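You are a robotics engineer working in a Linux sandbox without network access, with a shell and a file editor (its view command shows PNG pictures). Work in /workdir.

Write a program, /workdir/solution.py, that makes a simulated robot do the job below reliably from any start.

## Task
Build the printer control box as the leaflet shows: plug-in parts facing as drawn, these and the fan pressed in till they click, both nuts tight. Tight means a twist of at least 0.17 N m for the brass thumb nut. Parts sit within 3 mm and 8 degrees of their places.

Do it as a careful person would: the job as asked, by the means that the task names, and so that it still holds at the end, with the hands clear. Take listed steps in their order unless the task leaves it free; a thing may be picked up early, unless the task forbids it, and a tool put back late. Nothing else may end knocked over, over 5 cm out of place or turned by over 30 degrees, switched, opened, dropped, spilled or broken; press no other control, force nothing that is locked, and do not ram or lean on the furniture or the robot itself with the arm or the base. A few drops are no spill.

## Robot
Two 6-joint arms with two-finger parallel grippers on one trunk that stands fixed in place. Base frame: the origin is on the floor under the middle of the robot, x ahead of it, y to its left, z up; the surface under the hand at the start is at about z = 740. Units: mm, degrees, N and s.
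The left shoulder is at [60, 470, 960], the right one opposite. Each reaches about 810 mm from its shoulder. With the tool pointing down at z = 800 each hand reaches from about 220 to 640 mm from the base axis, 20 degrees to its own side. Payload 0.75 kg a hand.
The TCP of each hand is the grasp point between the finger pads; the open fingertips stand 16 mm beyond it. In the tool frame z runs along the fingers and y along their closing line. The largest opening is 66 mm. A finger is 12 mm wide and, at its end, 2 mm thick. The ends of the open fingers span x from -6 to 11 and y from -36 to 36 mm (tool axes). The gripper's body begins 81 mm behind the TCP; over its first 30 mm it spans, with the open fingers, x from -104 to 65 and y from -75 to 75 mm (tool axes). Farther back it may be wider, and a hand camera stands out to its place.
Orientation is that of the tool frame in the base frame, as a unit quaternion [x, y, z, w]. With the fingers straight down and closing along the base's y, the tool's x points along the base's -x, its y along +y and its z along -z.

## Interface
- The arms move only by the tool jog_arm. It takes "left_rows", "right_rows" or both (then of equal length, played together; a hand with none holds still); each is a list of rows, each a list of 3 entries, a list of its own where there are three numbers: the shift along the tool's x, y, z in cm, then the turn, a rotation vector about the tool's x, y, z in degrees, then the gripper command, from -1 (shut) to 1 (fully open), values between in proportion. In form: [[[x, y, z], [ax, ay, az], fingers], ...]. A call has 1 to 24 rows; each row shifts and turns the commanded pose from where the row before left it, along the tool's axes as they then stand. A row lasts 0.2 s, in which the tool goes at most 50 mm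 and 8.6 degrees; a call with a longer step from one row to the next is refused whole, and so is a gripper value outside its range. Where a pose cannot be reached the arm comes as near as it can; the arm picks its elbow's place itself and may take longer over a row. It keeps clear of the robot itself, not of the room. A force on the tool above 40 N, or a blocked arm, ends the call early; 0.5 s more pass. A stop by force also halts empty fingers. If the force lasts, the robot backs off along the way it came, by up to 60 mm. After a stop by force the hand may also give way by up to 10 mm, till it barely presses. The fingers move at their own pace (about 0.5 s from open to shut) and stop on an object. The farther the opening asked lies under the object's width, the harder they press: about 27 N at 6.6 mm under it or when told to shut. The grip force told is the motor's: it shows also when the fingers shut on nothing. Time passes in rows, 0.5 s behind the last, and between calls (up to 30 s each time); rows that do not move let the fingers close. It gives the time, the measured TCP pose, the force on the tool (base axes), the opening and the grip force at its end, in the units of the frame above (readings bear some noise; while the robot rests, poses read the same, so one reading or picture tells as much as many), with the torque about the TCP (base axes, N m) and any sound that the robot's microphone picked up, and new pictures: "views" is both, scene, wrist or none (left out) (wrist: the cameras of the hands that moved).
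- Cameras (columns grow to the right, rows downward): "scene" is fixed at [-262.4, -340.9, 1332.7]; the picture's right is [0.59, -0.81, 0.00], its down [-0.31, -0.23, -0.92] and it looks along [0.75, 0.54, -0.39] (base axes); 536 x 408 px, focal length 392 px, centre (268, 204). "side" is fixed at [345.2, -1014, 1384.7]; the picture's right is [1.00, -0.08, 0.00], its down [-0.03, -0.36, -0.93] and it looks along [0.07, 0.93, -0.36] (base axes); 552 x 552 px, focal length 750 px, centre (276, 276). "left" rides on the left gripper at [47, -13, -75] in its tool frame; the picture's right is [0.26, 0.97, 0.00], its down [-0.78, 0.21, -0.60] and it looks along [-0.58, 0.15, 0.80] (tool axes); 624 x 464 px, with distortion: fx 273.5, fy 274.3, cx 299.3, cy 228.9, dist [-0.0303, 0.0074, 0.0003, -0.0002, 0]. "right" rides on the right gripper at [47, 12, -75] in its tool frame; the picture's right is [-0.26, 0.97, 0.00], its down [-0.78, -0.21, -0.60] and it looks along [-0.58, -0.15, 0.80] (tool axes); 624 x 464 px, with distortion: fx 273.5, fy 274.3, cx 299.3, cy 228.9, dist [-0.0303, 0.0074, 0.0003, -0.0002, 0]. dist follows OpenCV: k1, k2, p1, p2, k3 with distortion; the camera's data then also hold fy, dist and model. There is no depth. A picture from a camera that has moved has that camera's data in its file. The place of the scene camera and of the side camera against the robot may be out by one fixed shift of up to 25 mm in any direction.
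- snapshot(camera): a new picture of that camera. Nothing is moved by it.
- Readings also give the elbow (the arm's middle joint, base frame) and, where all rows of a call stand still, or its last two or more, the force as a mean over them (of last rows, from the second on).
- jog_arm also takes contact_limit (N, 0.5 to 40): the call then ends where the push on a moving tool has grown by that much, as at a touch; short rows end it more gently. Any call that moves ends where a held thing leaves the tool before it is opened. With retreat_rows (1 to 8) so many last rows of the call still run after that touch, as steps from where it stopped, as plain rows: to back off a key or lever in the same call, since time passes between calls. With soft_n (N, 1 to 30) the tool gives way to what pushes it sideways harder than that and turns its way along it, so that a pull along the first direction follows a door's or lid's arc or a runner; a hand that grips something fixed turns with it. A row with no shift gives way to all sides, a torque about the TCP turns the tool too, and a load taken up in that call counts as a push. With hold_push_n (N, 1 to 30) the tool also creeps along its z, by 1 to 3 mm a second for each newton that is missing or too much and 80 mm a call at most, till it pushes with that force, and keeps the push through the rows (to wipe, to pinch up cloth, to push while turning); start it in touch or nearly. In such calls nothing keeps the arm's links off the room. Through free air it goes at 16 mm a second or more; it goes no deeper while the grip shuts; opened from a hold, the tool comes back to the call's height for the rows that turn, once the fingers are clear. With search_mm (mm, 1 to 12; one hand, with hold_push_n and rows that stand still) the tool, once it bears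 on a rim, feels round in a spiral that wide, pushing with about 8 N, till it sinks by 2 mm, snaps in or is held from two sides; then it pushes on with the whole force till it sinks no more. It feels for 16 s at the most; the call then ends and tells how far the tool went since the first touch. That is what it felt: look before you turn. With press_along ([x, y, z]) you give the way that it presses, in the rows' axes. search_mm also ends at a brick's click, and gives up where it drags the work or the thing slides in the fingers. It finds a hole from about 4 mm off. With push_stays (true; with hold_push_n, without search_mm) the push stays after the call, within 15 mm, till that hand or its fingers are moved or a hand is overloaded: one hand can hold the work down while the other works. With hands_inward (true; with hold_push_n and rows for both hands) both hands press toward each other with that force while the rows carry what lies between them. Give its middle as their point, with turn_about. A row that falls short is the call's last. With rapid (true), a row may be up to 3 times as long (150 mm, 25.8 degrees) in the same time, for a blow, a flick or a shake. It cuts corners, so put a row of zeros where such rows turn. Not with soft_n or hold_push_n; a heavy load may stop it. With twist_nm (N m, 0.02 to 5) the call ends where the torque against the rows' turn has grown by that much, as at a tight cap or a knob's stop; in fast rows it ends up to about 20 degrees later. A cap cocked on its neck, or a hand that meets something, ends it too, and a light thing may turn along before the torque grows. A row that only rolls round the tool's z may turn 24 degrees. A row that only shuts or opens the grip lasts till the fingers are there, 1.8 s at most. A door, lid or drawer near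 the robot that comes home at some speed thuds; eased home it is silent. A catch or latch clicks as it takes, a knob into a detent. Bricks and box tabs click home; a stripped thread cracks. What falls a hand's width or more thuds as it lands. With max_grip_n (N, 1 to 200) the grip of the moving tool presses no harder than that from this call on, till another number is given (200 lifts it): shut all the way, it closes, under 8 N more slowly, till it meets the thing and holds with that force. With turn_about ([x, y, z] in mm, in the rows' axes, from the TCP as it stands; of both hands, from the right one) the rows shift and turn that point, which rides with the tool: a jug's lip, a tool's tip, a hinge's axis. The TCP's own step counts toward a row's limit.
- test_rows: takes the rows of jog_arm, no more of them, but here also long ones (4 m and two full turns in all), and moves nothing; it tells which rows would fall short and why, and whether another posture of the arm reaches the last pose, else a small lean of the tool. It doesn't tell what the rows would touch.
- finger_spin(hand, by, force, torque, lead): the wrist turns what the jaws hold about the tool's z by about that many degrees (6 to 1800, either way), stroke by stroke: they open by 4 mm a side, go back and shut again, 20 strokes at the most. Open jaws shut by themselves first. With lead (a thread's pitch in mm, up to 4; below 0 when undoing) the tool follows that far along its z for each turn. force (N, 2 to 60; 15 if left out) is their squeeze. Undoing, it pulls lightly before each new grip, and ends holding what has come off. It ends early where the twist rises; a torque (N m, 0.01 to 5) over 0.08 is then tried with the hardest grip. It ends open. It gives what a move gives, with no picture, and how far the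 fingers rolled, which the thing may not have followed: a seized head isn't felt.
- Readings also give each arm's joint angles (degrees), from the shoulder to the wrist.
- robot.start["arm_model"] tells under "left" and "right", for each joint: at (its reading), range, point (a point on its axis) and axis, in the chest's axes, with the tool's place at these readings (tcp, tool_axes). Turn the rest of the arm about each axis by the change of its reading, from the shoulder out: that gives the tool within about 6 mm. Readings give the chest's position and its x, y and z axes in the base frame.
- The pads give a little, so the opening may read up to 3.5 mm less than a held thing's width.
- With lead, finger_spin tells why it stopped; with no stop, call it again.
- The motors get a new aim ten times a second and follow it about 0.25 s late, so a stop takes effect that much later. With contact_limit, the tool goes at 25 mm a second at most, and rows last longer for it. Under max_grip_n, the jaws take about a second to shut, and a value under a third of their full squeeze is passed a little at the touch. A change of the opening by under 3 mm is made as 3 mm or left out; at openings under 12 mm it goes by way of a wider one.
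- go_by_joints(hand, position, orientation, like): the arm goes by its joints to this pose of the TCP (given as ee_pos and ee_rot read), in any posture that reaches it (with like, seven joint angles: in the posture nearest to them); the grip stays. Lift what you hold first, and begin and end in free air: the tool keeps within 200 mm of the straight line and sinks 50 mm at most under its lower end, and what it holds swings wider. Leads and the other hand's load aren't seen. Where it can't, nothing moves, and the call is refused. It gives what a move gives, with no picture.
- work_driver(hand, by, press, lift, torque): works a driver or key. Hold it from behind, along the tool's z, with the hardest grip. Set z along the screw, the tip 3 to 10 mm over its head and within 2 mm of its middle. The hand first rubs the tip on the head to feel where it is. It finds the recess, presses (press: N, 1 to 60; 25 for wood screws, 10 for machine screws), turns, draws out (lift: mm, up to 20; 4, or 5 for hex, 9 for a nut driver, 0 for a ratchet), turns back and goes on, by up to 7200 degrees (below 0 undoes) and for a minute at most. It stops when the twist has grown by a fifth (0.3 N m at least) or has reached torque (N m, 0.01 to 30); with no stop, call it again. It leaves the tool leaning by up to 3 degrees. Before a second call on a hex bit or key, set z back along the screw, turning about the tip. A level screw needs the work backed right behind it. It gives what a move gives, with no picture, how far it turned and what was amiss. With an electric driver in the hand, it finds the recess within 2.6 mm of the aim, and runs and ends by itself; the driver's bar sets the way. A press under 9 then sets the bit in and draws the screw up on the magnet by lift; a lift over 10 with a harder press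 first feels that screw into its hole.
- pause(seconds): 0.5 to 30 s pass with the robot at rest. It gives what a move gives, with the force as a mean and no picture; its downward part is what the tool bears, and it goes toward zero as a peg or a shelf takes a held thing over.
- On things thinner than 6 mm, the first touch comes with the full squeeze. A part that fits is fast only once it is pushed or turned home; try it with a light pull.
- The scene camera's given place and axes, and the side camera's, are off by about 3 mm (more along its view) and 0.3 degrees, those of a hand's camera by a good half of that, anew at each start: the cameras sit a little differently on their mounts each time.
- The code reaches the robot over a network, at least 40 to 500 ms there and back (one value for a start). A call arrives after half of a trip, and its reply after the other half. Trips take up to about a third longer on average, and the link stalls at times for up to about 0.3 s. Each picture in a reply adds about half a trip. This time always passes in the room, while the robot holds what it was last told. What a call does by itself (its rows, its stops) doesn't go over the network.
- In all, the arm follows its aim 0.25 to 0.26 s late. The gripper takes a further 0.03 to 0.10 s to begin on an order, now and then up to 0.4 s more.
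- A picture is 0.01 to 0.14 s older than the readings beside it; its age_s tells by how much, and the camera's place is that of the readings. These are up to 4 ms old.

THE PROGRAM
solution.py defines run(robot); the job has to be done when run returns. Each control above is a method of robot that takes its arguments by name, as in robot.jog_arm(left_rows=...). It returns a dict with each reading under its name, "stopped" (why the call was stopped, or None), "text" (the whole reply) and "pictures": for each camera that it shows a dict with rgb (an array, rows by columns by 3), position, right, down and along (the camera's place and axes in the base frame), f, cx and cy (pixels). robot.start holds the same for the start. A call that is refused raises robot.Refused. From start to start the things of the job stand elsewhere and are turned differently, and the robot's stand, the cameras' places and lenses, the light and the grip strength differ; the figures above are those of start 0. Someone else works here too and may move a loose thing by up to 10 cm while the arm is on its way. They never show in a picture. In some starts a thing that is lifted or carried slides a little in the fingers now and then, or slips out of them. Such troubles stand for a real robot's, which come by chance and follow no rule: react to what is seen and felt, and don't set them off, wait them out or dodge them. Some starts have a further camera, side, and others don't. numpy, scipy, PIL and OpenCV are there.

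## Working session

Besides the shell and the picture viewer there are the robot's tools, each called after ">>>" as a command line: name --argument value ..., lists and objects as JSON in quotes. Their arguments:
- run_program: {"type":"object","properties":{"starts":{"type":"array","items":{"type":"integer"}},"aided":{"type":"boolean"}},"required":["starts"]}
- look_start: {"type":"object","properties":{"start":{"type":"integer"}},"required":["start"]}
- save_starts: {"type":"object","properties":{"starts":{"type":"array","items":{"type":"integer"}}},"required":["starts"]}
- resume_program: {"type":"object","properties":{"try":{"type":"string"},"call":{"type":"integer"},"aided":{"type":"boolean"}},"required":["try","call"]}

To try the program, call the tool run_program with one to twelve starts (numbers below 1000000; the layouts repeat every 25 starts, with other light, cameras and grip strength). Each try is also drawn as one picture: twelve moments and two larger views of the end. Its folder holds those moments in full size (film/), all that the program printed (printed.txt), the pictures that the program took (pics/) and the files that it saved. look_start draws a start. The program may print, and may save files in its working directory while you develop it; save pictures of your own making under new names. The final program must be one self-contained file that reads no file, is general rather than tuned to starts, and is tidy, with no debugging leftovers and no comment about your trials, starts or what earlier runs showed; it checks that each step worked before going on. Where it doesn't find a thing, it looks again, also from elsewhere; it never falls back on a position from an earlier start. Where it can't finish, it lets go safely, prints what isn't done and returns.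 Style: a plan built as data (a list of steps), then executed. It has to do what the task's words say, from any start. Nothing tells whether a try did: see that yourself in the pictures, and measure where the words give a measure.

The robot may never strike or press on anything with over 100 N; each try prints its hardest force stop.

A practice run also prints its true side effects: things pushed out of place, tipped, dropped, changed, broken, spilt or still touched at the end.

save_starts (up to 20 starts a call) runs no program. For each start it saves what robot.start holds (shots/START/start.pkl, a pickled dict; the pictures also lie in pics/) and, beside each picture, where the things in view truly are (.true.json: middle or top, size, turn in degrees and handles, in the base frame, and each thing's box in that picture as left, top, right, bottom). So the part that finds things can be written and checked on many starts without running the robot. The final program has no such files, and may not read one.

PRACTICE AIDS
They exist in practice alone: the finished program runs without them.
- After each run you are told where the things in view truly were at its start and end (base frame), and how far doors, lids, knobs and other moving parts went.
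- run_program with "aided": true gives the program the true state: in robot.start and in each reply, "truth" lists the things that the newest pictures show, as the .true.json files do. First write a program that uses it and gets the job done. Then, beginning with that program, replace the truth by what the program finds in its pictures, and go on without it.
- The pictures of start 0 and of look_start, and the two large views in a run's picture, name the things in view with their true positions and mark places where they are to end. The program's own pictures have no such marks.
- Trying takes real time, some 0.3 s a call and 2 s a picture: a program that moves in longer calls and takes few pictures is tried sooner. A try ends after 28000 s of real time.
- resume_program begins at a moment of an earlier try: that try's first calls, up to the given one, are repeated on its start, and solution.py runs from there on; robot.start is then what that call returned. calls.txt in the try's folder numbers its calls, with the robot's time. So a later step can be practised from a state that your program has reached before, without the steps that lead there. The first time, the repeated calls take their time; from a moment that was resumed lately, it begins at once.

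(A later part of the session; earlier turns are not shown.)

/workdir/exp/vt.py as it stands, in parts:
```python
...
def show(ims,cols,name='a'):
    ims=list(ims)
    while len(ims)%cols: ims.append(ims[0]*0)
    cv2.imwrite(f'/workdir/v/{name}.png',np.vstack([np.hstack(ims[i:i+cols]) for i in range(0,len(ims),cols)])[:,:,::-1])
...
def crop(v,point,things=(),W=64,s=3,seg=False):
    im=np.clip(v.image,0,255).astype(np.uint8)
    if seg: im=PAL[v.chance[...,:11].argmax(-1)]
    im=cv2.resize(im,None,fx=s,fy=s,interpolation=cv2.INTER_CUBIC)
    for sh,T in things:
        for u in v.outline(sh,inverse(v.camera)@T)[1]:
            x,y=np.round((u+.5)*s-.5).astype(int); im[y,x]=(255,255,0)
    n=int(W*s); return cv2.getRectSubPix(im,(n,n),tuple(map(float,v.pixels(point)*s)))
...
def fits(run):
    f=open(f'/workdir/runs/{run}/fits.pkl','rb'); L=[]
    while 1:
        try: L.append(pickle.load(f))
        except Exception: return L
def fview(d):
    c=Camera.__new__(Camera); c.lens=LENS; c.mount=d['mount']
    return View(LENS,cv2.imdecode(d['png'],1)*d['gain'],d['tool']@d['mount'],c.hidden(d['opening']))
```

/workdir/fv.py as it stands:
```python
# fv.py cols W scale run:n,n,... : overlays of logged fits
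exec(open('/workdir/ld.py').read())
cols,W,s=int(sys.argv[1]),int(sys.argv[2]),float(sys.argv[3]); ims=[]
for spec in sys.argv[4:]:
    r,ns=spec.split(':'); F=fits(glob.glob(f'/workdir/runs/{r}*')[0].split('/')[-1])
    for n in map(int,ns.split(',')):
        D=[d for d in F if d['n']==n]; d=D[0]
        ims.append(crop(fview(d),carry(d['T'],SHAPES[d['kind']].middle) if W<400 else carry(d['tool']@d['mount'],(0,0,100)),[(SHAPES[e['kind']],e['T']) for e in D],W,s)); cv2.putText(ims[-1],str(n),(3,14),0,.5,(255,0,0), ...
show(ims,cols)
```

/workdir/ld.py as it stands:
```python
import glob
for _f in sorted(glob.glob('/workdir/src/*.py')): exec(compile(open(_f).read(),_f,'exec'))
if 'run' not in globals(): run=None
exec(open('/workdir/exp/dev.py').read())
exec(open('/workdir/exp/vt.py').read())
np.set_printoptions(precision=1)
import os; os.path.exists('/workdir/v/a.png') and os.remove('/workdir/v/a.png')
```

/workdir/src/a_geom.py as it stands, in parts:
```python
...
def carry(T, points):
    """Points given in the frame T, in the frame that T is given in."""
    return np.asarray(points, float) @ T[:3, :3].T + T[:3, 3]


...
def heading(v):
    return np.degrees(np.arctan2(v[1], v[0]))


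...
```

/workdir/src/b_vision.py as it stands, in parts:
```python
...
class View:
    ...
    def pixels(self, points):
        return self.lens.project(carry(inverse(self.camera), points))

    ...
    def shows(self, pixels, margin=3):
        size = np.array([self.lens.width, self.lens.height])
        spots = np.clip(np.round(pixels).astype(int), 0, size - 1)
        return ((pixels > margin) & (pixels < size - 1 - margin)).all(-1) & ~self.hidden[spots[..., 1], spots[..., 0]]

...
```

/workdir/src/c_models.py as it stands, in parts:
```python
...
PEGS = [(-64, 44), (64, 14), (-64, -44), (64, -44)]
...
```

```bash
cd /workdir && sed -n '106,400p' runs/014_start5/log.txt | awk '/STEP 4/{f=1} f' | grep -v " reach \| see " | cut -c1-170 | sed 's/-0\. /0 /g; s/ 0\. / 0 /g' | head -135
```

```text
#288 == STEP 4 plug the driver into socket X
#288 way driver 63 2.72 [('left', 21, 26, 37, [388, 200, 740], 0), ('left', 21, 0, 0, [431, 105, 753], 0)] 16
#300 grip 21 19.70
#305 in hand 0.60 0.85 0.64 0.84 [-0.2 0.3 -0.9 -0.6 -2.2 0 ] 19.70
#308 in hand 0.65 0.77 0.68 0.80 [0 0 0 0 0 -0.] 19.70
#310 sink 2.00 [1.1 -0.5 2.3] 2.10
#311 sink 0.80 [-0.5 0.2 1. ] 1.80
#312 sink -0.40 [-0.1 -0.1 -0.8] 3.20
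#313 sink -1.60 [0.8 -0.4 -1.1] 4.50
#314 sink -2.80 [0.8 -0.5 -1.2] 7.00
#321 way driver 2 0.11 [('left', 21, 5, 7, [431, 105, 753], 0)] 6
#332 grip 21 19.70
#337 in hand 0.64 0.71 0.73 0.73 [0.4 0 -0.2 0.8 0.9 -0.3] 19.70
#340 in hand 0.56 0.81 0.51 0.84 [0. 0 0 0 0 -0.] 19.70
#340 box case 0.78 0.98 [-1. 1.5 0.2 0 0.3 0 ]
#343 in hand 0.56 0.80 0.57 0.83 [0. 0 0 0 0 -0.] 19.70
#343 box case 0.80 0.98 [-0.1 0 -0.1 0.1 0 0 ]
#347 sink 6.00 [-0.1 0.5 5.8] 2.90
#348 sink 4.20 [0.2 -0.2 3.4] 2.70
#349 sink 2.40 [0.3 -0.1 2.4] 1.20
#349 entered [0. 0.] 3.58
#351 in hand 0.51 0.80 0.63 0.83 [-1.3 0 1.4 0.4 -1.6 -0.2] 19.70
#351 box case 0.79 0.97 [0.1 0 -0.1 0 0 0 ]
#351 left [0.2 -1.4 0.8 -1.6 0.3 0.3] true [-69.4 60.9 -8.1] yaw40 tilt94 case[600, 312]-84
#352 pressed 10 [-1.4 1.9 -8.2 0.5 0.5 0.1] [3.4, -3.7, 12.8] False
#353 pressed 20 [-1.8 1.7 -9.3 0.3 0.2 0 ] [3.2, -2.9, 27.4] False
#354 pressed 30 [-1.7 1.6 -13. -0.2 -0.2 0 ] [-2.8, 2.9, 29.5] False
#362 box case 0.74 0.97 [-0.1 0 0. -0.1 0 0 ]
#362 confirm 0.68 0.91 [-2.1 1.6 -6.1 -0.2 -4.8 0 ] true [-69.4 60.9 -8.1] yaw40 tilt94 case[600, 312]-84
#362 == STEP 8 plug the radio into socket RADIO
#362 way radio 3 0.01 [('left', 21, 3, 0, [398, 108, 753], 0)] 2
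#372 grip 21.00 20.10
#377 in hand 0.49 0.86 0.50 0.87 [0.2 -0.7 0.3 1.4 0.2 0.6] 20.10
#380 in hand 0.32 1.00 0.34 1.00 [0 0 0 0 0 0.] 20.10
#380 box case 0.84 0.96 [1. -0.2 -0.1 0.2 0.2 0.1]
#384 in hand 0.31 1.00 0.31 1.00 [0 0 0 0 0 -0.] 19.90
#384 box case 0.84 0.96 [-0.4 -0.2 -0.3 0 0 0 ]
#386 sink 6.00 [-0.3 0.5 4.3] 1.50
#387 sink 4.20 [-0.3 0.1 4.7] 1.10
#388 sink 2.40 [-0.1 -0.3 1.9] 3.40
#388 entered [0. 0.] 4.12
#390 in hand 0.29 1.00 0.31 1.00 [0 0 0 0 0 -0.] 19.90
#390 box case 0.84 0.97 [0. 0 0.2 0.1 0 0 ]
#390 left [-0.9 0.4 -0.4 0 0.2 0 ] true [-201.7 -247.7 1.4] yaw-4 tilt5 case[600, 312]-84
#391 pressed 10 [-4. 4. -9.3 0.8 0.7 0.1] [2.7, -2.8, 12.0] False
#392 pressed 20 [-3.8 3.9 -9.7 0.6 0.5 0.1] [2.2, -3.0, 27.9] False
#393 pressed 30 [-5.3 4. -12.4 0.4 0.3 0 ] [2.7, -3.2, 28.1] False
#401 box case 0.85 0.95 [0.4 2.4 -0.3 0 0 0.6]
#401 confirm 0.16 1.00 [0.9 0.1 0 0.2 -2.8 -0.1] true [-206.7 -242.7 -7.6] yaw-4 tilt0 case[600, 312]-84
#401 == STEP 9 plug the red fuse into socket 10A
#401 TROUBLE no hand can get a grip on the red fuse
#401 TROUBLE no hand can get a grip on the red fuse
#401 == STEP 11 plug the green plug into socket POWER
#401 way green plug 90 7.74 [('right', 21, 7, 7, [397, -93, 746], 90), ('left', 21, 45, 45, [496, 116, 740], 0), ('left', 12, 0, 0, [366, 56, 753], 0)] 49
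#415 grip 21 19.70
#419 in hand 0.84 0.96 0.80 0.95 [0.1 -0.3 -0.7 0.1 -1.3 -0.1] 19.70
#422 in hand 0.79 0.92 0.77 0.92 [0. 0 0. 0 0 0.] 19.70
#424 sink 2.00 [0.4 0.4 1.5] 1.60
#425 sink 0.80 [-0.9 -1.6 -0.1] 3.30
#426 sink -0.40 [0.5 0 -0.2] 2.80
#427 sink -1.60 [-0.2 0.3 -1.8] 1.80
#428 sink -2.80 [0 -1.1 -2.9] 2.40
#429 sink -4.00 [0.3 0.1 -2.9] 9.70
#430 sink -5.20 [1.1 0.6 -2.9] 10.70
#437 way green plug 89 4.26 [('right', 21, 44, 45, [388, -88, 740], 0), ('right', 12, 14, 14, [366, 56, 753], 0)] 10
#451 grip 21 19.70
#456 in hand 0.89 0.78 0.86 0.78 [-0.6 0 -0.5 -1.3 -2.3 0.4] 19.70
#459 in hand 0.82 0.86 0.94 0.87 [0. 0 0 0 0 -0.] 19.70
#462 sink 2.00 [0.8 0.4 2.1] 3.60
#463 sink 0.80 [0.1 -0.4 0.4] 3.10
#464 sink -0.40 [-0.4 -0.1 -0.8] 2.70
#465 sink -1.60 [1.1 0.5 -1.7] 3.70
#466 sink -2.80 [0.4 0.3 -1.6] 5.20
#467 sink -4.00 [0.6 0.4 -1.6] 7.20
#474 way green plug 0 0.48 [('right', 12, 15, 14, [366, 56, 753], 0)] 2
#484 grip 12 10.90
#489 in hand 0.80 0.85 0.80 0.86 [0. -0.2 0.3 -0.1 0.9 -0.7] 10.90
#493 in hand 0.61 0.86 0.62 0.85 [0. 0 0 0 0 0.] 10.90
#493 box case 0.87 0.95 [-0.8 5.2 0.8 0.1 0.8 0.1]
#497 in hand 0.63 0.87 0.76 0.85 [0 0 0 0 0 0.] 10.90
#497 box case 0.89 0.94 [-0.1 -0.1 0.1 0 0 0 ]
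#502 sink 6.00 [-0.6 -0.3 5. ] 2.20
#503 sink 4.20 [-1. -0.9 1.8] 2.30
#504 sink 2.40 [-0.4 -0.3 2.2] -3.10
#504 entered [0. 0.] 3.77
#506 in hand 0.57 0.86 0.62 0.85 [0 0 0 0 0 0.] 10.90
#506 box case 0.84 0.96 [0.4 -0.3 0.2 0 -0.1 0 ]
#506 left [-0.6 0 2.8 -0.1 0.3 0 ] true [-204. -237.5 7.9] yaw-5 tilt3 case[600, 312]-84
#507 pressed 10 [-4.3 -6.1 -11.6 -1.6 1.1 0.5] [-1.9, -1.5, 7.2] False
#508 pressed 20 [-4.7 -6.8 -12.2 -1.4 1.4 0.6] [10.0, 15.4, 22.7] False
#509 pressed 30 [-4.9 -7.3 -12.7 -1.4 1.4 0.7] [10.1, 14.9, 33.5] False
#517 box case 0.80 0.97 [-0.3 -0.3 -0.3 0 -0.5 0 ]
#517 confirm 0.32 0.62 [-4.2 -0.9 -2.9 0.2 -0.2 -0.1] true [-209. -244.5 -8.1] yaw-5 tilt0 case[600, 312]-84
#517 == STEP 13 put the hood on
#517 way hood 0 1.15 [('right', 46, 22, 22, [399, 70, 754], 0)] 2
#520 box case 0.76 0.95 [0. -0.5 0.7 0 0.2 0 ]
#536 grip 46.60 46.10
#541 in hand 0.77 0.88 0.77 0.88 [-0.4 -0.1 0 0 -0.1 0 ] 46.10
#544 in hand 0.75 0.94 0.74 0.94 [0 0 0 0 0 -0.] 46.10
#550 in hand 0.74 0.95 0.74 0.95 [0.1 0 0.1 0 0.2 0 ] 46.10
#555 sink 14.00 [-0.4 -0.4 14.3] 1.80
#556 sink 12.20 [1.2 0.3 12. ] 0.30
#557 sink 10.40 [0.6 0.8 11.4] -4.30
#558 sink 8.60 [-0.4 -0.4 7.9] 1.50
#559 sink 6.80 [0.5 0.7 6.4] 0.40
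#560 sink 5.00 [0.6 0.8 5.6] -4.80
#561 sink 3.20 [-0.2 -0.5 1.3] -3.40
#562 sink 1.40 [-0.5 -0.6 1.5] 0.90
#562 entered [0. 0.] 12.46
#564 in hand 0.73 0.94 0.74 0.94 [0. 0 0. 0 0 -0.] 46.10
#564 left [-0.4 -0.4 1.3 0 0.1 0 ] true [0. 0 4.] yaw0 tilt0 case[396, 71]-88
#565 sink -1 [0.1 0.6 0.1] 0.80
#566 sink -2.50 [0.9 0.9 -0.2] 8.60
#574 confirm 0.83 0.97 [1. 0.7 0 0 0 -0.1] true [1. 1. 3.] yaw0 tilt0 case[396, 71]-88
#574 == STEP 14 screw a nut on
#574 way nut 0 2.29 [('right', 23, 0, 0, [364, -4, 787], 0), ('left', 23, 0, 0, [396, 152, 787], 0)] 3
#585 grip 23.60 22.30
#590 in hand 0.91 0.87 0.91 0.87 [0.1 0 -0.2 0.3 -0.5 0.3] 22.30
#593 in hand 0.94 0.73 0.94 0.74 [0 0 0 0 0. -0.] 22.30
#596 sink 2.00 [-1.5 -1.1 1.3] 5.70
#597 sink 0.80 [-0.1 0.4 1.1] 0.10
#598 sink -0.40 [0.5 0.4 1.2] -1.60
#599 sink -1.60 [0.4 0.4 1.1] 12.40
#619 search nut [376. -24. 754.] [('nut', 0.07, 0.03, -188)]
#619 halo 0.00 8.20
#623 search nut [348. 8. 754.] [('nut', 0.22, 0.54, 209)]
#623 halo 0.00 14.96
#629 search nut [340. 112. 754.] [('nut', 0.32, 0.37, 12)]
#629 halo 0.00 4.02
#637 search nut [424. -68. 754.] [('nut', 0.06, 0.03, -151)]
#637 halo 0.01 3.91
#640 search nut [424. -92. 754.] [('nut', 0.1, 0.05, -151)]
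#640 halo 0.02 1.98
#693 search nut [376. 20. 754.] [('nut', 0.25, 0.48, 141)]
#693 halo 0.00 1.79
```

```bash
cd /workdir && export OMP_NUM_THREADS=1 OPENBLAS_NUM_THREADS=1
tail -8 runs/014_start5/log.txt | cut -c1-160; python3 - <<'E'
exec(open('/workdir/ld.py').read())
ims=[]
for r,n in(('014_start5',181),('014_start5',53),('011_start5',54)):
    d=[d for d in fits(r) if d['n']==n][0]; v=fview(d)
    P=[carry(d['T'],(x,y,0)) for x,y in PEGS]; P=[p for p in P if v.shows(v.pixels(p))]
    print(n,len(P),heading(d['T'][:3,0]))
    ims+=[crop(v,p,[],50,5) for p in P[:2]]
d=[d for d in fits('014_start5') if d['n']==351 and d['tag']=='box'][0]; v=fview(d)
ims+=[crop(v,carry(d['T'],(x,y,14)),[],50,5) for x,y in PEGS[:1]]+[crop(v,carry(d['T'],(-83,0,50)),[],50,5)]
d=[d for d in fits('014_start5') if d['n']==181][0]; v=fview(d); ims.append(crop(v,carry(v.camera,(0,0,100)),[],625,.4))
show(ims,5)
E
```

```text
#637 search nut [424. -68. 754.] [('nut', 0.06, 0.03, -151)]
#637 halo 0.01 3.91
#640 search nut [424. -92. 754.] [('nut', 0.1, 0.05, -151)]
#640 halo 0.02 1.98
#693 search nut [376. 20. 754.] [('nut', 0.25, 0.48, 141)]
#693 halo 0.00 1.79
#693 ^ File "solution.py", line 874, in move if not self.follow(self.route(T)): ~~~~~~~~~~~^^^^^^^^^^^^^^^ File "solution.py", line 700, in follow return self.p
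#693 real 723.89 cpu 31.69
181 1 -88.81076382243332
53 0 -88.80588128711807
54 0 -89.23335696204283
```

View /workdir/v/a.png

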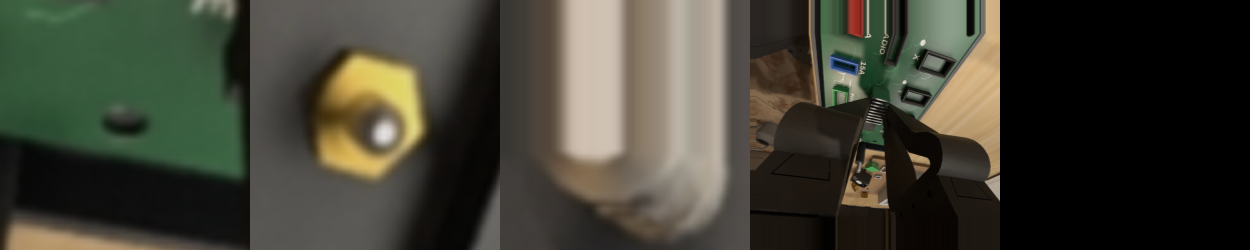

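```bash
cd /workdir && export OMP_NUM_THREADS=1 OPENBLAS_NUM_THREADS=1 && grep " see " runs/014_start5/log.txt | tail -22 | cut -c1-90; grep -o "#693.*" runs/014_start5/log.txt | tail -2 | head -1 | rev | cut -c1-330 | rev; grep REFUSED runs/014_start5/log.txt; N=$(grep " see nut" runs/014_start5/log.txt | sed 's/#\([0-9]*\).*/\1/' | tr '\n' ',' | sed 's/,$//'); python3 fv.py 5 130 2.3 014:$N,590,593
```

```text
#158 see main board 0.61 0.87 [-0.2 0.1 -0.2 -0. 0.1 0. ]
#288 see main board 0.69 0.90 [0.2 0.2 -0.2 -0. 0.1 0.6]
#291 see driver 0.73 0.85 [-0.2 -0.5 -0.4 -0.8 -1.3 -0.1]
#295 see driver 0.54 0.81 [0.1 -0.1 0.1 -0.2 0.2 0.3]
#321 see driver 0.82 0.81 [1.3 -1. -1.5 2.2 -0.8 -0.6]
#324 see driver 0.78 0.76 [-0.7 -0.4 0.6 -0.4 2.7 2.1]
#329 see driver 0.62 0.72 [0. -0.1 0.2 -0.3 0.3 -0.5]
#365 see radio 0.75 0.90 [1.7 1.3 1.3 3.3 0. -1.3]
#370 see radio 0.61 0.94 [-0. -0.1 0.4 0.6 0.4 -0.3]
#405 see green plug 0.82 0.97 [0. -2.5 1.4 -0.6 0.1 -1.2]
#410 see green plug 0.80 0.97 [-0.1 0.2 0. -0.1 0.3 0.5]
#437 see green plug 0.75 0.95 [1.1 -0.1 -1.8 -0.3 0.9 0.1]
#441 see green plug 0.89 0.80 [-0.5 -0. -0.7 0.1 -0.3 -0.4]
#446 see green plug 0.78 0.75 [-0. 0.1 0.2 -0.2 0.1 -0.1]
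#474 see green plug 0.88 0.84 [0.6 1.1 -1.6 -0.3 -0.9 -0.1]
#478 see green plug 0.77 0.86 [0.6 -0.1 -1.2 0.6 -0.7 -0.5]
#482 see green plug 0.80 0.88 [-0.2 0.3 -0.6 0.1 -0.1 1. ]
#523 see hood 0.83 0.92 [-0.4 0.7 0. -0.2 -0.2 0. ]
#530 see hood 0.82 0.90 [0.2 -0.4 -0.4 -0. 0. -0. ]
#577 see nut 0.86 0.89 [-0.7 1.6 -0.6 0.5 0.4 -0.4]
#581 see nut 0.68 0.89 [-0.1 -0. 0.3 0. -0.4 -0.4]
#606 see nut 0.92 0.17 [0.3 0.1 0.9 -0.4 0.1 0.6]bash: rev: command not found
bash: rev: command not found
```

View /workdir/v/a.png

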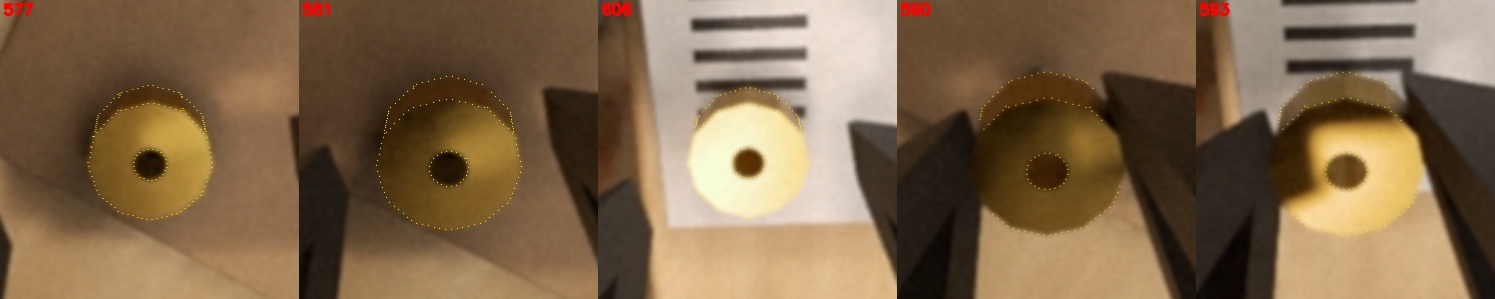

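```bash
cd /workdir && ls src && wc src/* && grep -A25 "#693" runs/014_start5/log.txt | tail -40
```

```text
a_geom.py
b_vision.py
c_models.py
d_camera.py
e_arm.py
f_bench.py
g_hand.py
h_finder.py
i_planner.py
j_builder.py
k_plan.py
  130   565  4371 src/a_geom.py
  314  1982 17067 src/b_vision.py
  106   750  4970 src/c_models.py
   65   378  3413 src/d_camera.py
  115   643  5696 src/e_arm.py
   67   252  2113 src/f_bench.py
  131   781  6453 src/g_hand.py
  414  2710 23486 src/h_finder.py
  191  1541 11153 src/i_planner.py
  215  1161 10627 src/j_builder.py
   32   154  1410 src/k_plan.py
 1780 10917 90759 total
#693 search nut [376. 20. 754.] [('nut', 0.25, 0.48, 141)]
#693 halo 0.00 1.79
#693 ^ File "solution.py", line 874, in move if not self.follow(self.route(T)): ~~~~~~~~~~~^^^^^^^^^^^^^^^ File "solution.py", line 700, in follow return self.play(commands[1:]) ~~~~~~~~~^^^^^^^^^^^^^^ File "solution.py", line 678, in play rows.append([(step[:3, 3] / 10).tolist(), rotvec(step).tolist(), min(2 * self.jaws / FULL_OPENING - 1, 1)]) ~~~~~~^^^^^^ File "solution.py", line 38, in rotvec return Rotation.from_matrix(T[:3, :3]).as_rotvec(degrees=True) ~~~~~~~~~~~~~~~~~~~~^^^^^^^^^^^ File "scipy/spatial/transform/_rotation.pyx", line 1143, in scipy.spatial.transform._rotation.Rotation.from_matrix ValueError: Non-positive determinant (left-handed or null coordinate frame) in rotation matrix 0: [[2.9e+26 -7.3e+25 9.5e+25] [-4.4e+25 1.1e+25 -1.4e+25] [8.5e+25 -2.2e+25 2.8e+25]].
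#693 real 723.89 cpu 31.69
```

```bash
cd /workdir && cat src/j_builder.py src/k_plan.py
```

```text
# ---------------------------------------------------------------- handling the things

IN_HAND = spread((1.2, 0.3, 1.2), (1.5, 4, 1.5))
SLID_IN_HAND = spread((3, 0.3, 3), (1.5, 10, 1.5))
# How far above its seat each thing first meets what takes it.
LEAD_IN = {"main board": 8, "hood": 14, "nut": 11, "fan": 9}
# Where to feel for an opening, along the tool's x and y.
FEELERS = [(0, 0), (1.2, 0), (-1.2, 0), (0, 1), (0, -1), (2.3, 0), (-2.3, 0)]
NUT_TORQUE = 0.3


class Builder:
    def __init__(self, robot):
        self.robot, self.bench = robot, Bench()
        self.hands = [Hand(robot, name, self.bench) for name in ("left", "right")]
        self.finder, self.planner = Finder(self.bench, self.hands), Planner(self.bench, self.hands)

    @property
    def case(self):
        return self.bench.one("case")

    def look_over_bench(self):
        self.bench.things.clear()
        self.finder.survey()
        self.case.seat = pose()

    def find_parts(self):
        self.finder.find_parts()

    def see(self, hand, thing, T, covariance):
        """Where a loose thing is, seen from where the hand stands; None if it is not near T."""
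        near = [other for other in self.bench.all(*SMALL) if other is not thing and norm(other.middle - thing.middle) < 60]
        fit = hand.view(hand.shoot()).past(near, 1).fit(thing.shape, T, covariance, (14, 9, 5, 3, 2, 2))
        miss = np.r_[carry(fit.T, thing.shape.middle) - carry(T, thing.shape.middle), gap(T, fit.T)[3:]]
        log('see', thing.kind, fit.edges, fit.colours, miss)  # dev
        dump('see', hand, thing, fit)  # dev
        return fit.T if fit.edges > 0.25 and fit.colours > 0.5 and norm(miss[:3]) < 10 and norm(miss[3:]) < 12 else None

    def take_hold(self, thing, way):
        """Brings the fingers round a thing, looking twice on the way, and shuts them."""
        hand, T = self.finder.call(way.hand), thing.T
        out = way_out(T @ way.grasp)
        hand.jaws = min(way.opening + 14, FULL_OPENING)
        hand.move(pose(HOVER * out) @ T @ way.grasp)
        for height, covariance in ((10, spread((3, 3, 2), (2, 2, 5))), (0, spread((1.5, 1.5, 1), (1, 1, 3)))):
            T = self.see(hand, thing, T, covariance)
            if T is None:
                hand.line(pose(HOVER * out) @ hand.tool)
                self.finder.find_again(thing)
                raise Trouble("the %s was not where it had been" % thing.kind)
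            if height:
                hand.set_jaws(way.opening)
            hand.reach(pose(height * out) @ T @ way.grasp, 1.2 if height else 0.7)
        hand.set_jaws(0)
        thing.tried.append(way.grasp)
        log('grip', way.width, hand.opening)  # dev
        if not way.width - 4.5 < hand.opening < way.width + 2:
            self.release(hand, way.opening)
            raise Trouble("the %s was not gripped" % thing.kind)
        hand.held, hand.grip = thing, inverse(way.grasp)
        hand.grip[[0, 2], 3] = (inverse(hand.tool) @ T)[[0, 2], 3]
        return hand

    def release(self, hand, opening):
        hand.relax()
        if hand.held:
            hand.held.T = hand.tool @ hand.grip
        hand.set_jaws(opening)
        hand.held = None
        for rise in (7, HOVER - 7):
            hand.step(pose(rise * way_out(hand.tool)) @ hand.tool)

    def see_in_hand(self, hand, covariance=None):
        """Measures how the held thing sits in the fingers, or with no covariance, whether it has slid; gives the picture."""
        view, thing = hand.view(hand.shoot()), hand.held
        thing.T = hand.tool @ hand.grip
        pivot = carry(hand.tool, PINCH) - thing.T[:3, 3]
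        kept, slid = (view.fit(thing.shape, thing.T, about(turned(one, hand.tool), pivot), reaches) for one, reaches in
                      ((spread(0.03, 0.1), (2,)) if covariance is None else (covariance, (8, 5, 3, 2, 2)),
                       (SLID_IN_HAND, (16, 12, 8, 5, 3, 2, 2))))
        fit = slid if slid.edges + slid.colours > kept.edges + kept.colours + 0.15 else kept
        log('in hand', kept.edges, kept.colours, slid.edges, slid.colours, gap(hand.grip, inverse(hand.tool) @ fit.T), hand.opening)  # dev
        dump('hand', hand, thing, fit)  # dev
        if fit.colours < 0.4:
            self.release(hand, FULL_OPENING)
            self.finder.find_again(thing)
            raise Trouble("the %s left the fingers" % thing.kind)
        hand.grip, thing.T = inverse(hand.tool) @ fit.T, fit.T
        return view

    def see_box(self, hand, view, covariance, covers=()):
        """Measures where the case stands by the uppermost big thing in it."""
        built = self.bench.box()
        top = max((thing for thing in built if thing.kind in BIG), key=lambda thing: thing.seat[2, 3])
        view = view.past([thing for thing in built if thing.kind in SMALL and thing.seat[2, 3] >= top.seat[2, 3]] + [*covers], 6)
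        if view.share(top.shape, top.T) < 0.15:
            return False
        fit = view.fit(top.shape, top.T, covariance, (14, 9, 5, 3, 2, 2))
        log('box', top.kind, fit.edges, fit.colours, gap(top.T, fit.T))  # dev
        dump('box', hand, top, fit)  # dev
        if fit.edges > 0.35:
            self.bench.move_box(fit.T @ inverse(top.seat))
        return fit.edges > 0.35

    def set_down(self, hand, way):
        thing = hand.held
        hand.move(shift(z=15) @ way.goal @ inverse(hand.grip))
        self.see_in_hand(hand)
        tool = way.goal @ inverse(hand.grip)
        hand.reach(shift(z=4) @ tool, 1.5)
        hand.sink(tool, np.arange(2, -7, -1.2))
        self.release(hand, way.width + 12)
        thing.T = self.see(hand, thing, way.rest, spread(3, 5))
        if thing.T is None:
            thing.T = way.rest
            self.finder.find_again(thing)

    def bring(self, kind, seat):
        """Gets a loose thing of this kind into a hand that can build it in; gives the way and the seat that it leads to."""
        for _ in range(5):
            thing = min((one for one in self.bench.all(kind) if one.seat is None), key=lambda one: angle(one.T[:3, 2], UP))
            case = levelled(self.case.T, BENCH)
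            self.bench.move_box(case)
            way = self.planner.way(thing, [case @ seat @ turn(z=yaw) for yaw in range(0, 360, SYMMETRY.get(kind, 360))])
            if kind == "hood":
                self.finder.call(way.hand).jaws = FULL_OPENING
                way.hand.move(shift(z=45) @ way.goal @ way.grasp)
                self.see_box(way.hand, way.hand.view(way.hand.shoot()), spread(5, 1.5))
            hand = self.take_hold(thing, way)
            for rise in (6, 16):
                hand.step(shift(z=rise) @ hand.tool)
            self.see_in_hand(hand, IN_HAND)
            if way.rest is None:
                return way, inverse(case) @ way.goal
            self.set_down(hand, way)
        raise Trouble("the %s could not be turned the right way up" % kind)

    def enter(self, way, seat, depth):
        """Lines the held thing up over its seat and lowers it till it is this deep in what takes it."""
        def aim():
            return self.case.T @ seat @ inverse(hand.grip)

        hand, thing = way.hand, way.hand.held
        rim = LEAD_IN.get(thing.kind, SOCKET_DEPTH)
        hand.move(shift(z=rim + 22) @ aim())
        self.see_box(hand, self.see_in_hand(hand), spread(5, 1.5), [thing])
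        for feeler in np.array(FEELERS) * (1 if thing.kind in SMALL else 2.2):
            hand.reach(shift(z=rim + 5) @ aim())
            self.see_box(hand, self.see_in_hand(hand), spread(1.5, 0.6), [thing])
            tool = shift(*(unit(hand.tool[:2, :2].T).T @ feeler)) @ aim()
            hand.reach(shift(z=rim + 2) @ tool, 0.45)
            height = hand.sink(tool, np.arange(rim, rim - depth - 3.5, -1.8))
            log('entered', feeler, rim - height)  # dev
            self.see_box(hand, self.see_in_hand(hand), spread(1.5, 0.6), [thing]); log('  left', gap(self.case.T @ seat, thing.T), 'true', true_gap(thing, seat, self.case))  # dev
            if height < rim - depth:
                return tool
            hand.step(shift(z=5) @ hand.tool)
        hand.line(shift(z=HOVER) @ hand.tool)
        self.set_down(hand, way._replace(goal=way.start, rest=way.start))
        raise Trouble("the %s did not go in" % thing.kind)

    def confirm(self, hand, thing, seat):
        """Enters a thing as built in if a picture shows it on its seat."""
        hand.set_jaws(FULL_OPENING)
        view = hand.view(hand.shoot())
        self.see_box(hand, view, spread(3, 1.5), [thing])
        fit = view.fit(thing.shape, self.case.T @ seat, spread(2, 3))
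        log('confirm', fit.edges, fit.colours, gap(self.case.T @ seat, fit.T), 'true', true_gap(thing, seat, self.case))  # dev
        dump('seat', hand, thing, fit)  # dev
        thing.seat = seat
        self.bench.move_box(self.case.T)

    def draw_case_near(self):
        case = self.case
        self.case_home = case.T
        self.bench.move_box(levelled(case.T, BENCH))
        way = self.planner.way(case, [shift(self.bench.front + 64 - case.T[0, 3]) @ case.T])
        hand = self.take_hold(case, way)
        hand.line(pose(way.goal[:3, 3] - case.T[:3, 3]) @ hand.tool)
        self.release(hand, way.opening + 10)
        self.finder.follow_big(case)

    def lay_on(self, kind, seat):
        way, seat = self.bring(kind, seat)
        thing = way.hand.held
        tool = self.enter(way, seat, LEAD_IN[kind] - 3.5)
        way.hand.sink(tool, (-1, -2.5))
        self.release(way.hand, way.width + 8)
        self.confirm(way.hand, thing, seat)

    def plug_in(self, kind, seat):
        way, seat = self.bring(kind, seat)
        hand, thing = way.hand, way.hand.held
        hand.clicked = False
        tool = self.enter(way, seat, 1.8)
        for force in (10, 20, 30):
            if not hand.clicked:
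                hand.press(force)
                log('pressed', force, gap(tool, hand.tool), hand.reply[hand.name + '_wrist_force'], hand.clicked)  # dev
        self.release(hand, way.width + 6)
        self.confirm(hand, thing, seat)

    def screw_on(self, seat):
        way, seat = self.bring("nut", seat)
        hand, thing = way.hand, way.hand.held
        tool = self.enter(way, seat, 1.0)
        for _ in range(4):
            hand.take(self.robot.finger_spin(hand=hand.name, by=1800, torque=NUT_TORQUE, lead=1.0))
            log('spun', gap(tool, hand.tool), hand.reply['stopped'], hand.opening)  # dev
            hand.shoot(); log('true', true_gap(thing, seat, self.case))  # dev
        hand.held = None
        self.release(hand, way.width + 10)
        self.confirm(hand, thing, seat)


# ---------------------------------------------------------------- the plan

Step = namedtuple("Step", "words action details")
BOARD_SEAT = shift(z=13.6)
HOOD_SEAT = shift(z=14)
PLUG_INS = [("driver", "X"), ("driver", "Y"), ("driver", "Z"), ("driver", "E"), ("radio", "RADIO"),
            ("red fuse", "10A"), ("blue fuse", "15A"), ("green plug", "POWER"), ("orange plug", "HEAT")]
PLAN = [
    Step("look over the bench", Builder.look_over_bench, ()),
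    Step("find the small parts", Builder.find_parts, ()),
    Step("draw the case within reach", Builder.draw_case_near, ()),
    Step("lay the main board on its pins", Builder.lay_on, ("main board", BOARD_SEAT)),
    *[Step("plug the %s into socket %s" % (kind, name), Builder.plug_in, (kind, BOARD_SEAT @ shift(*SOCKETS[name][1:3])))
      for kind, name in PLUG_INS],
    Step("put the hood on", Builder.lay_on, ("hood", HOOD_SEAT)),
    *[Step("screw a nut on", Builder.screw_on, (shift(x, y, 47),)) for x, y in POSTS],
    Step("press the fan into the hood", Builder.plug_in, ("fan", shift(z=47))),
]


def run(robot):
    builder = Builder(robot)
    for number, step in enumerate(PLAN):
        if skip(builder, number): continue  # dev
        for attempt in range(2):
            try:
                step.action(builder, *step.details)
                break
            except Trouble as trouble:
                log('TROUBLE', trouble)  # dev
```

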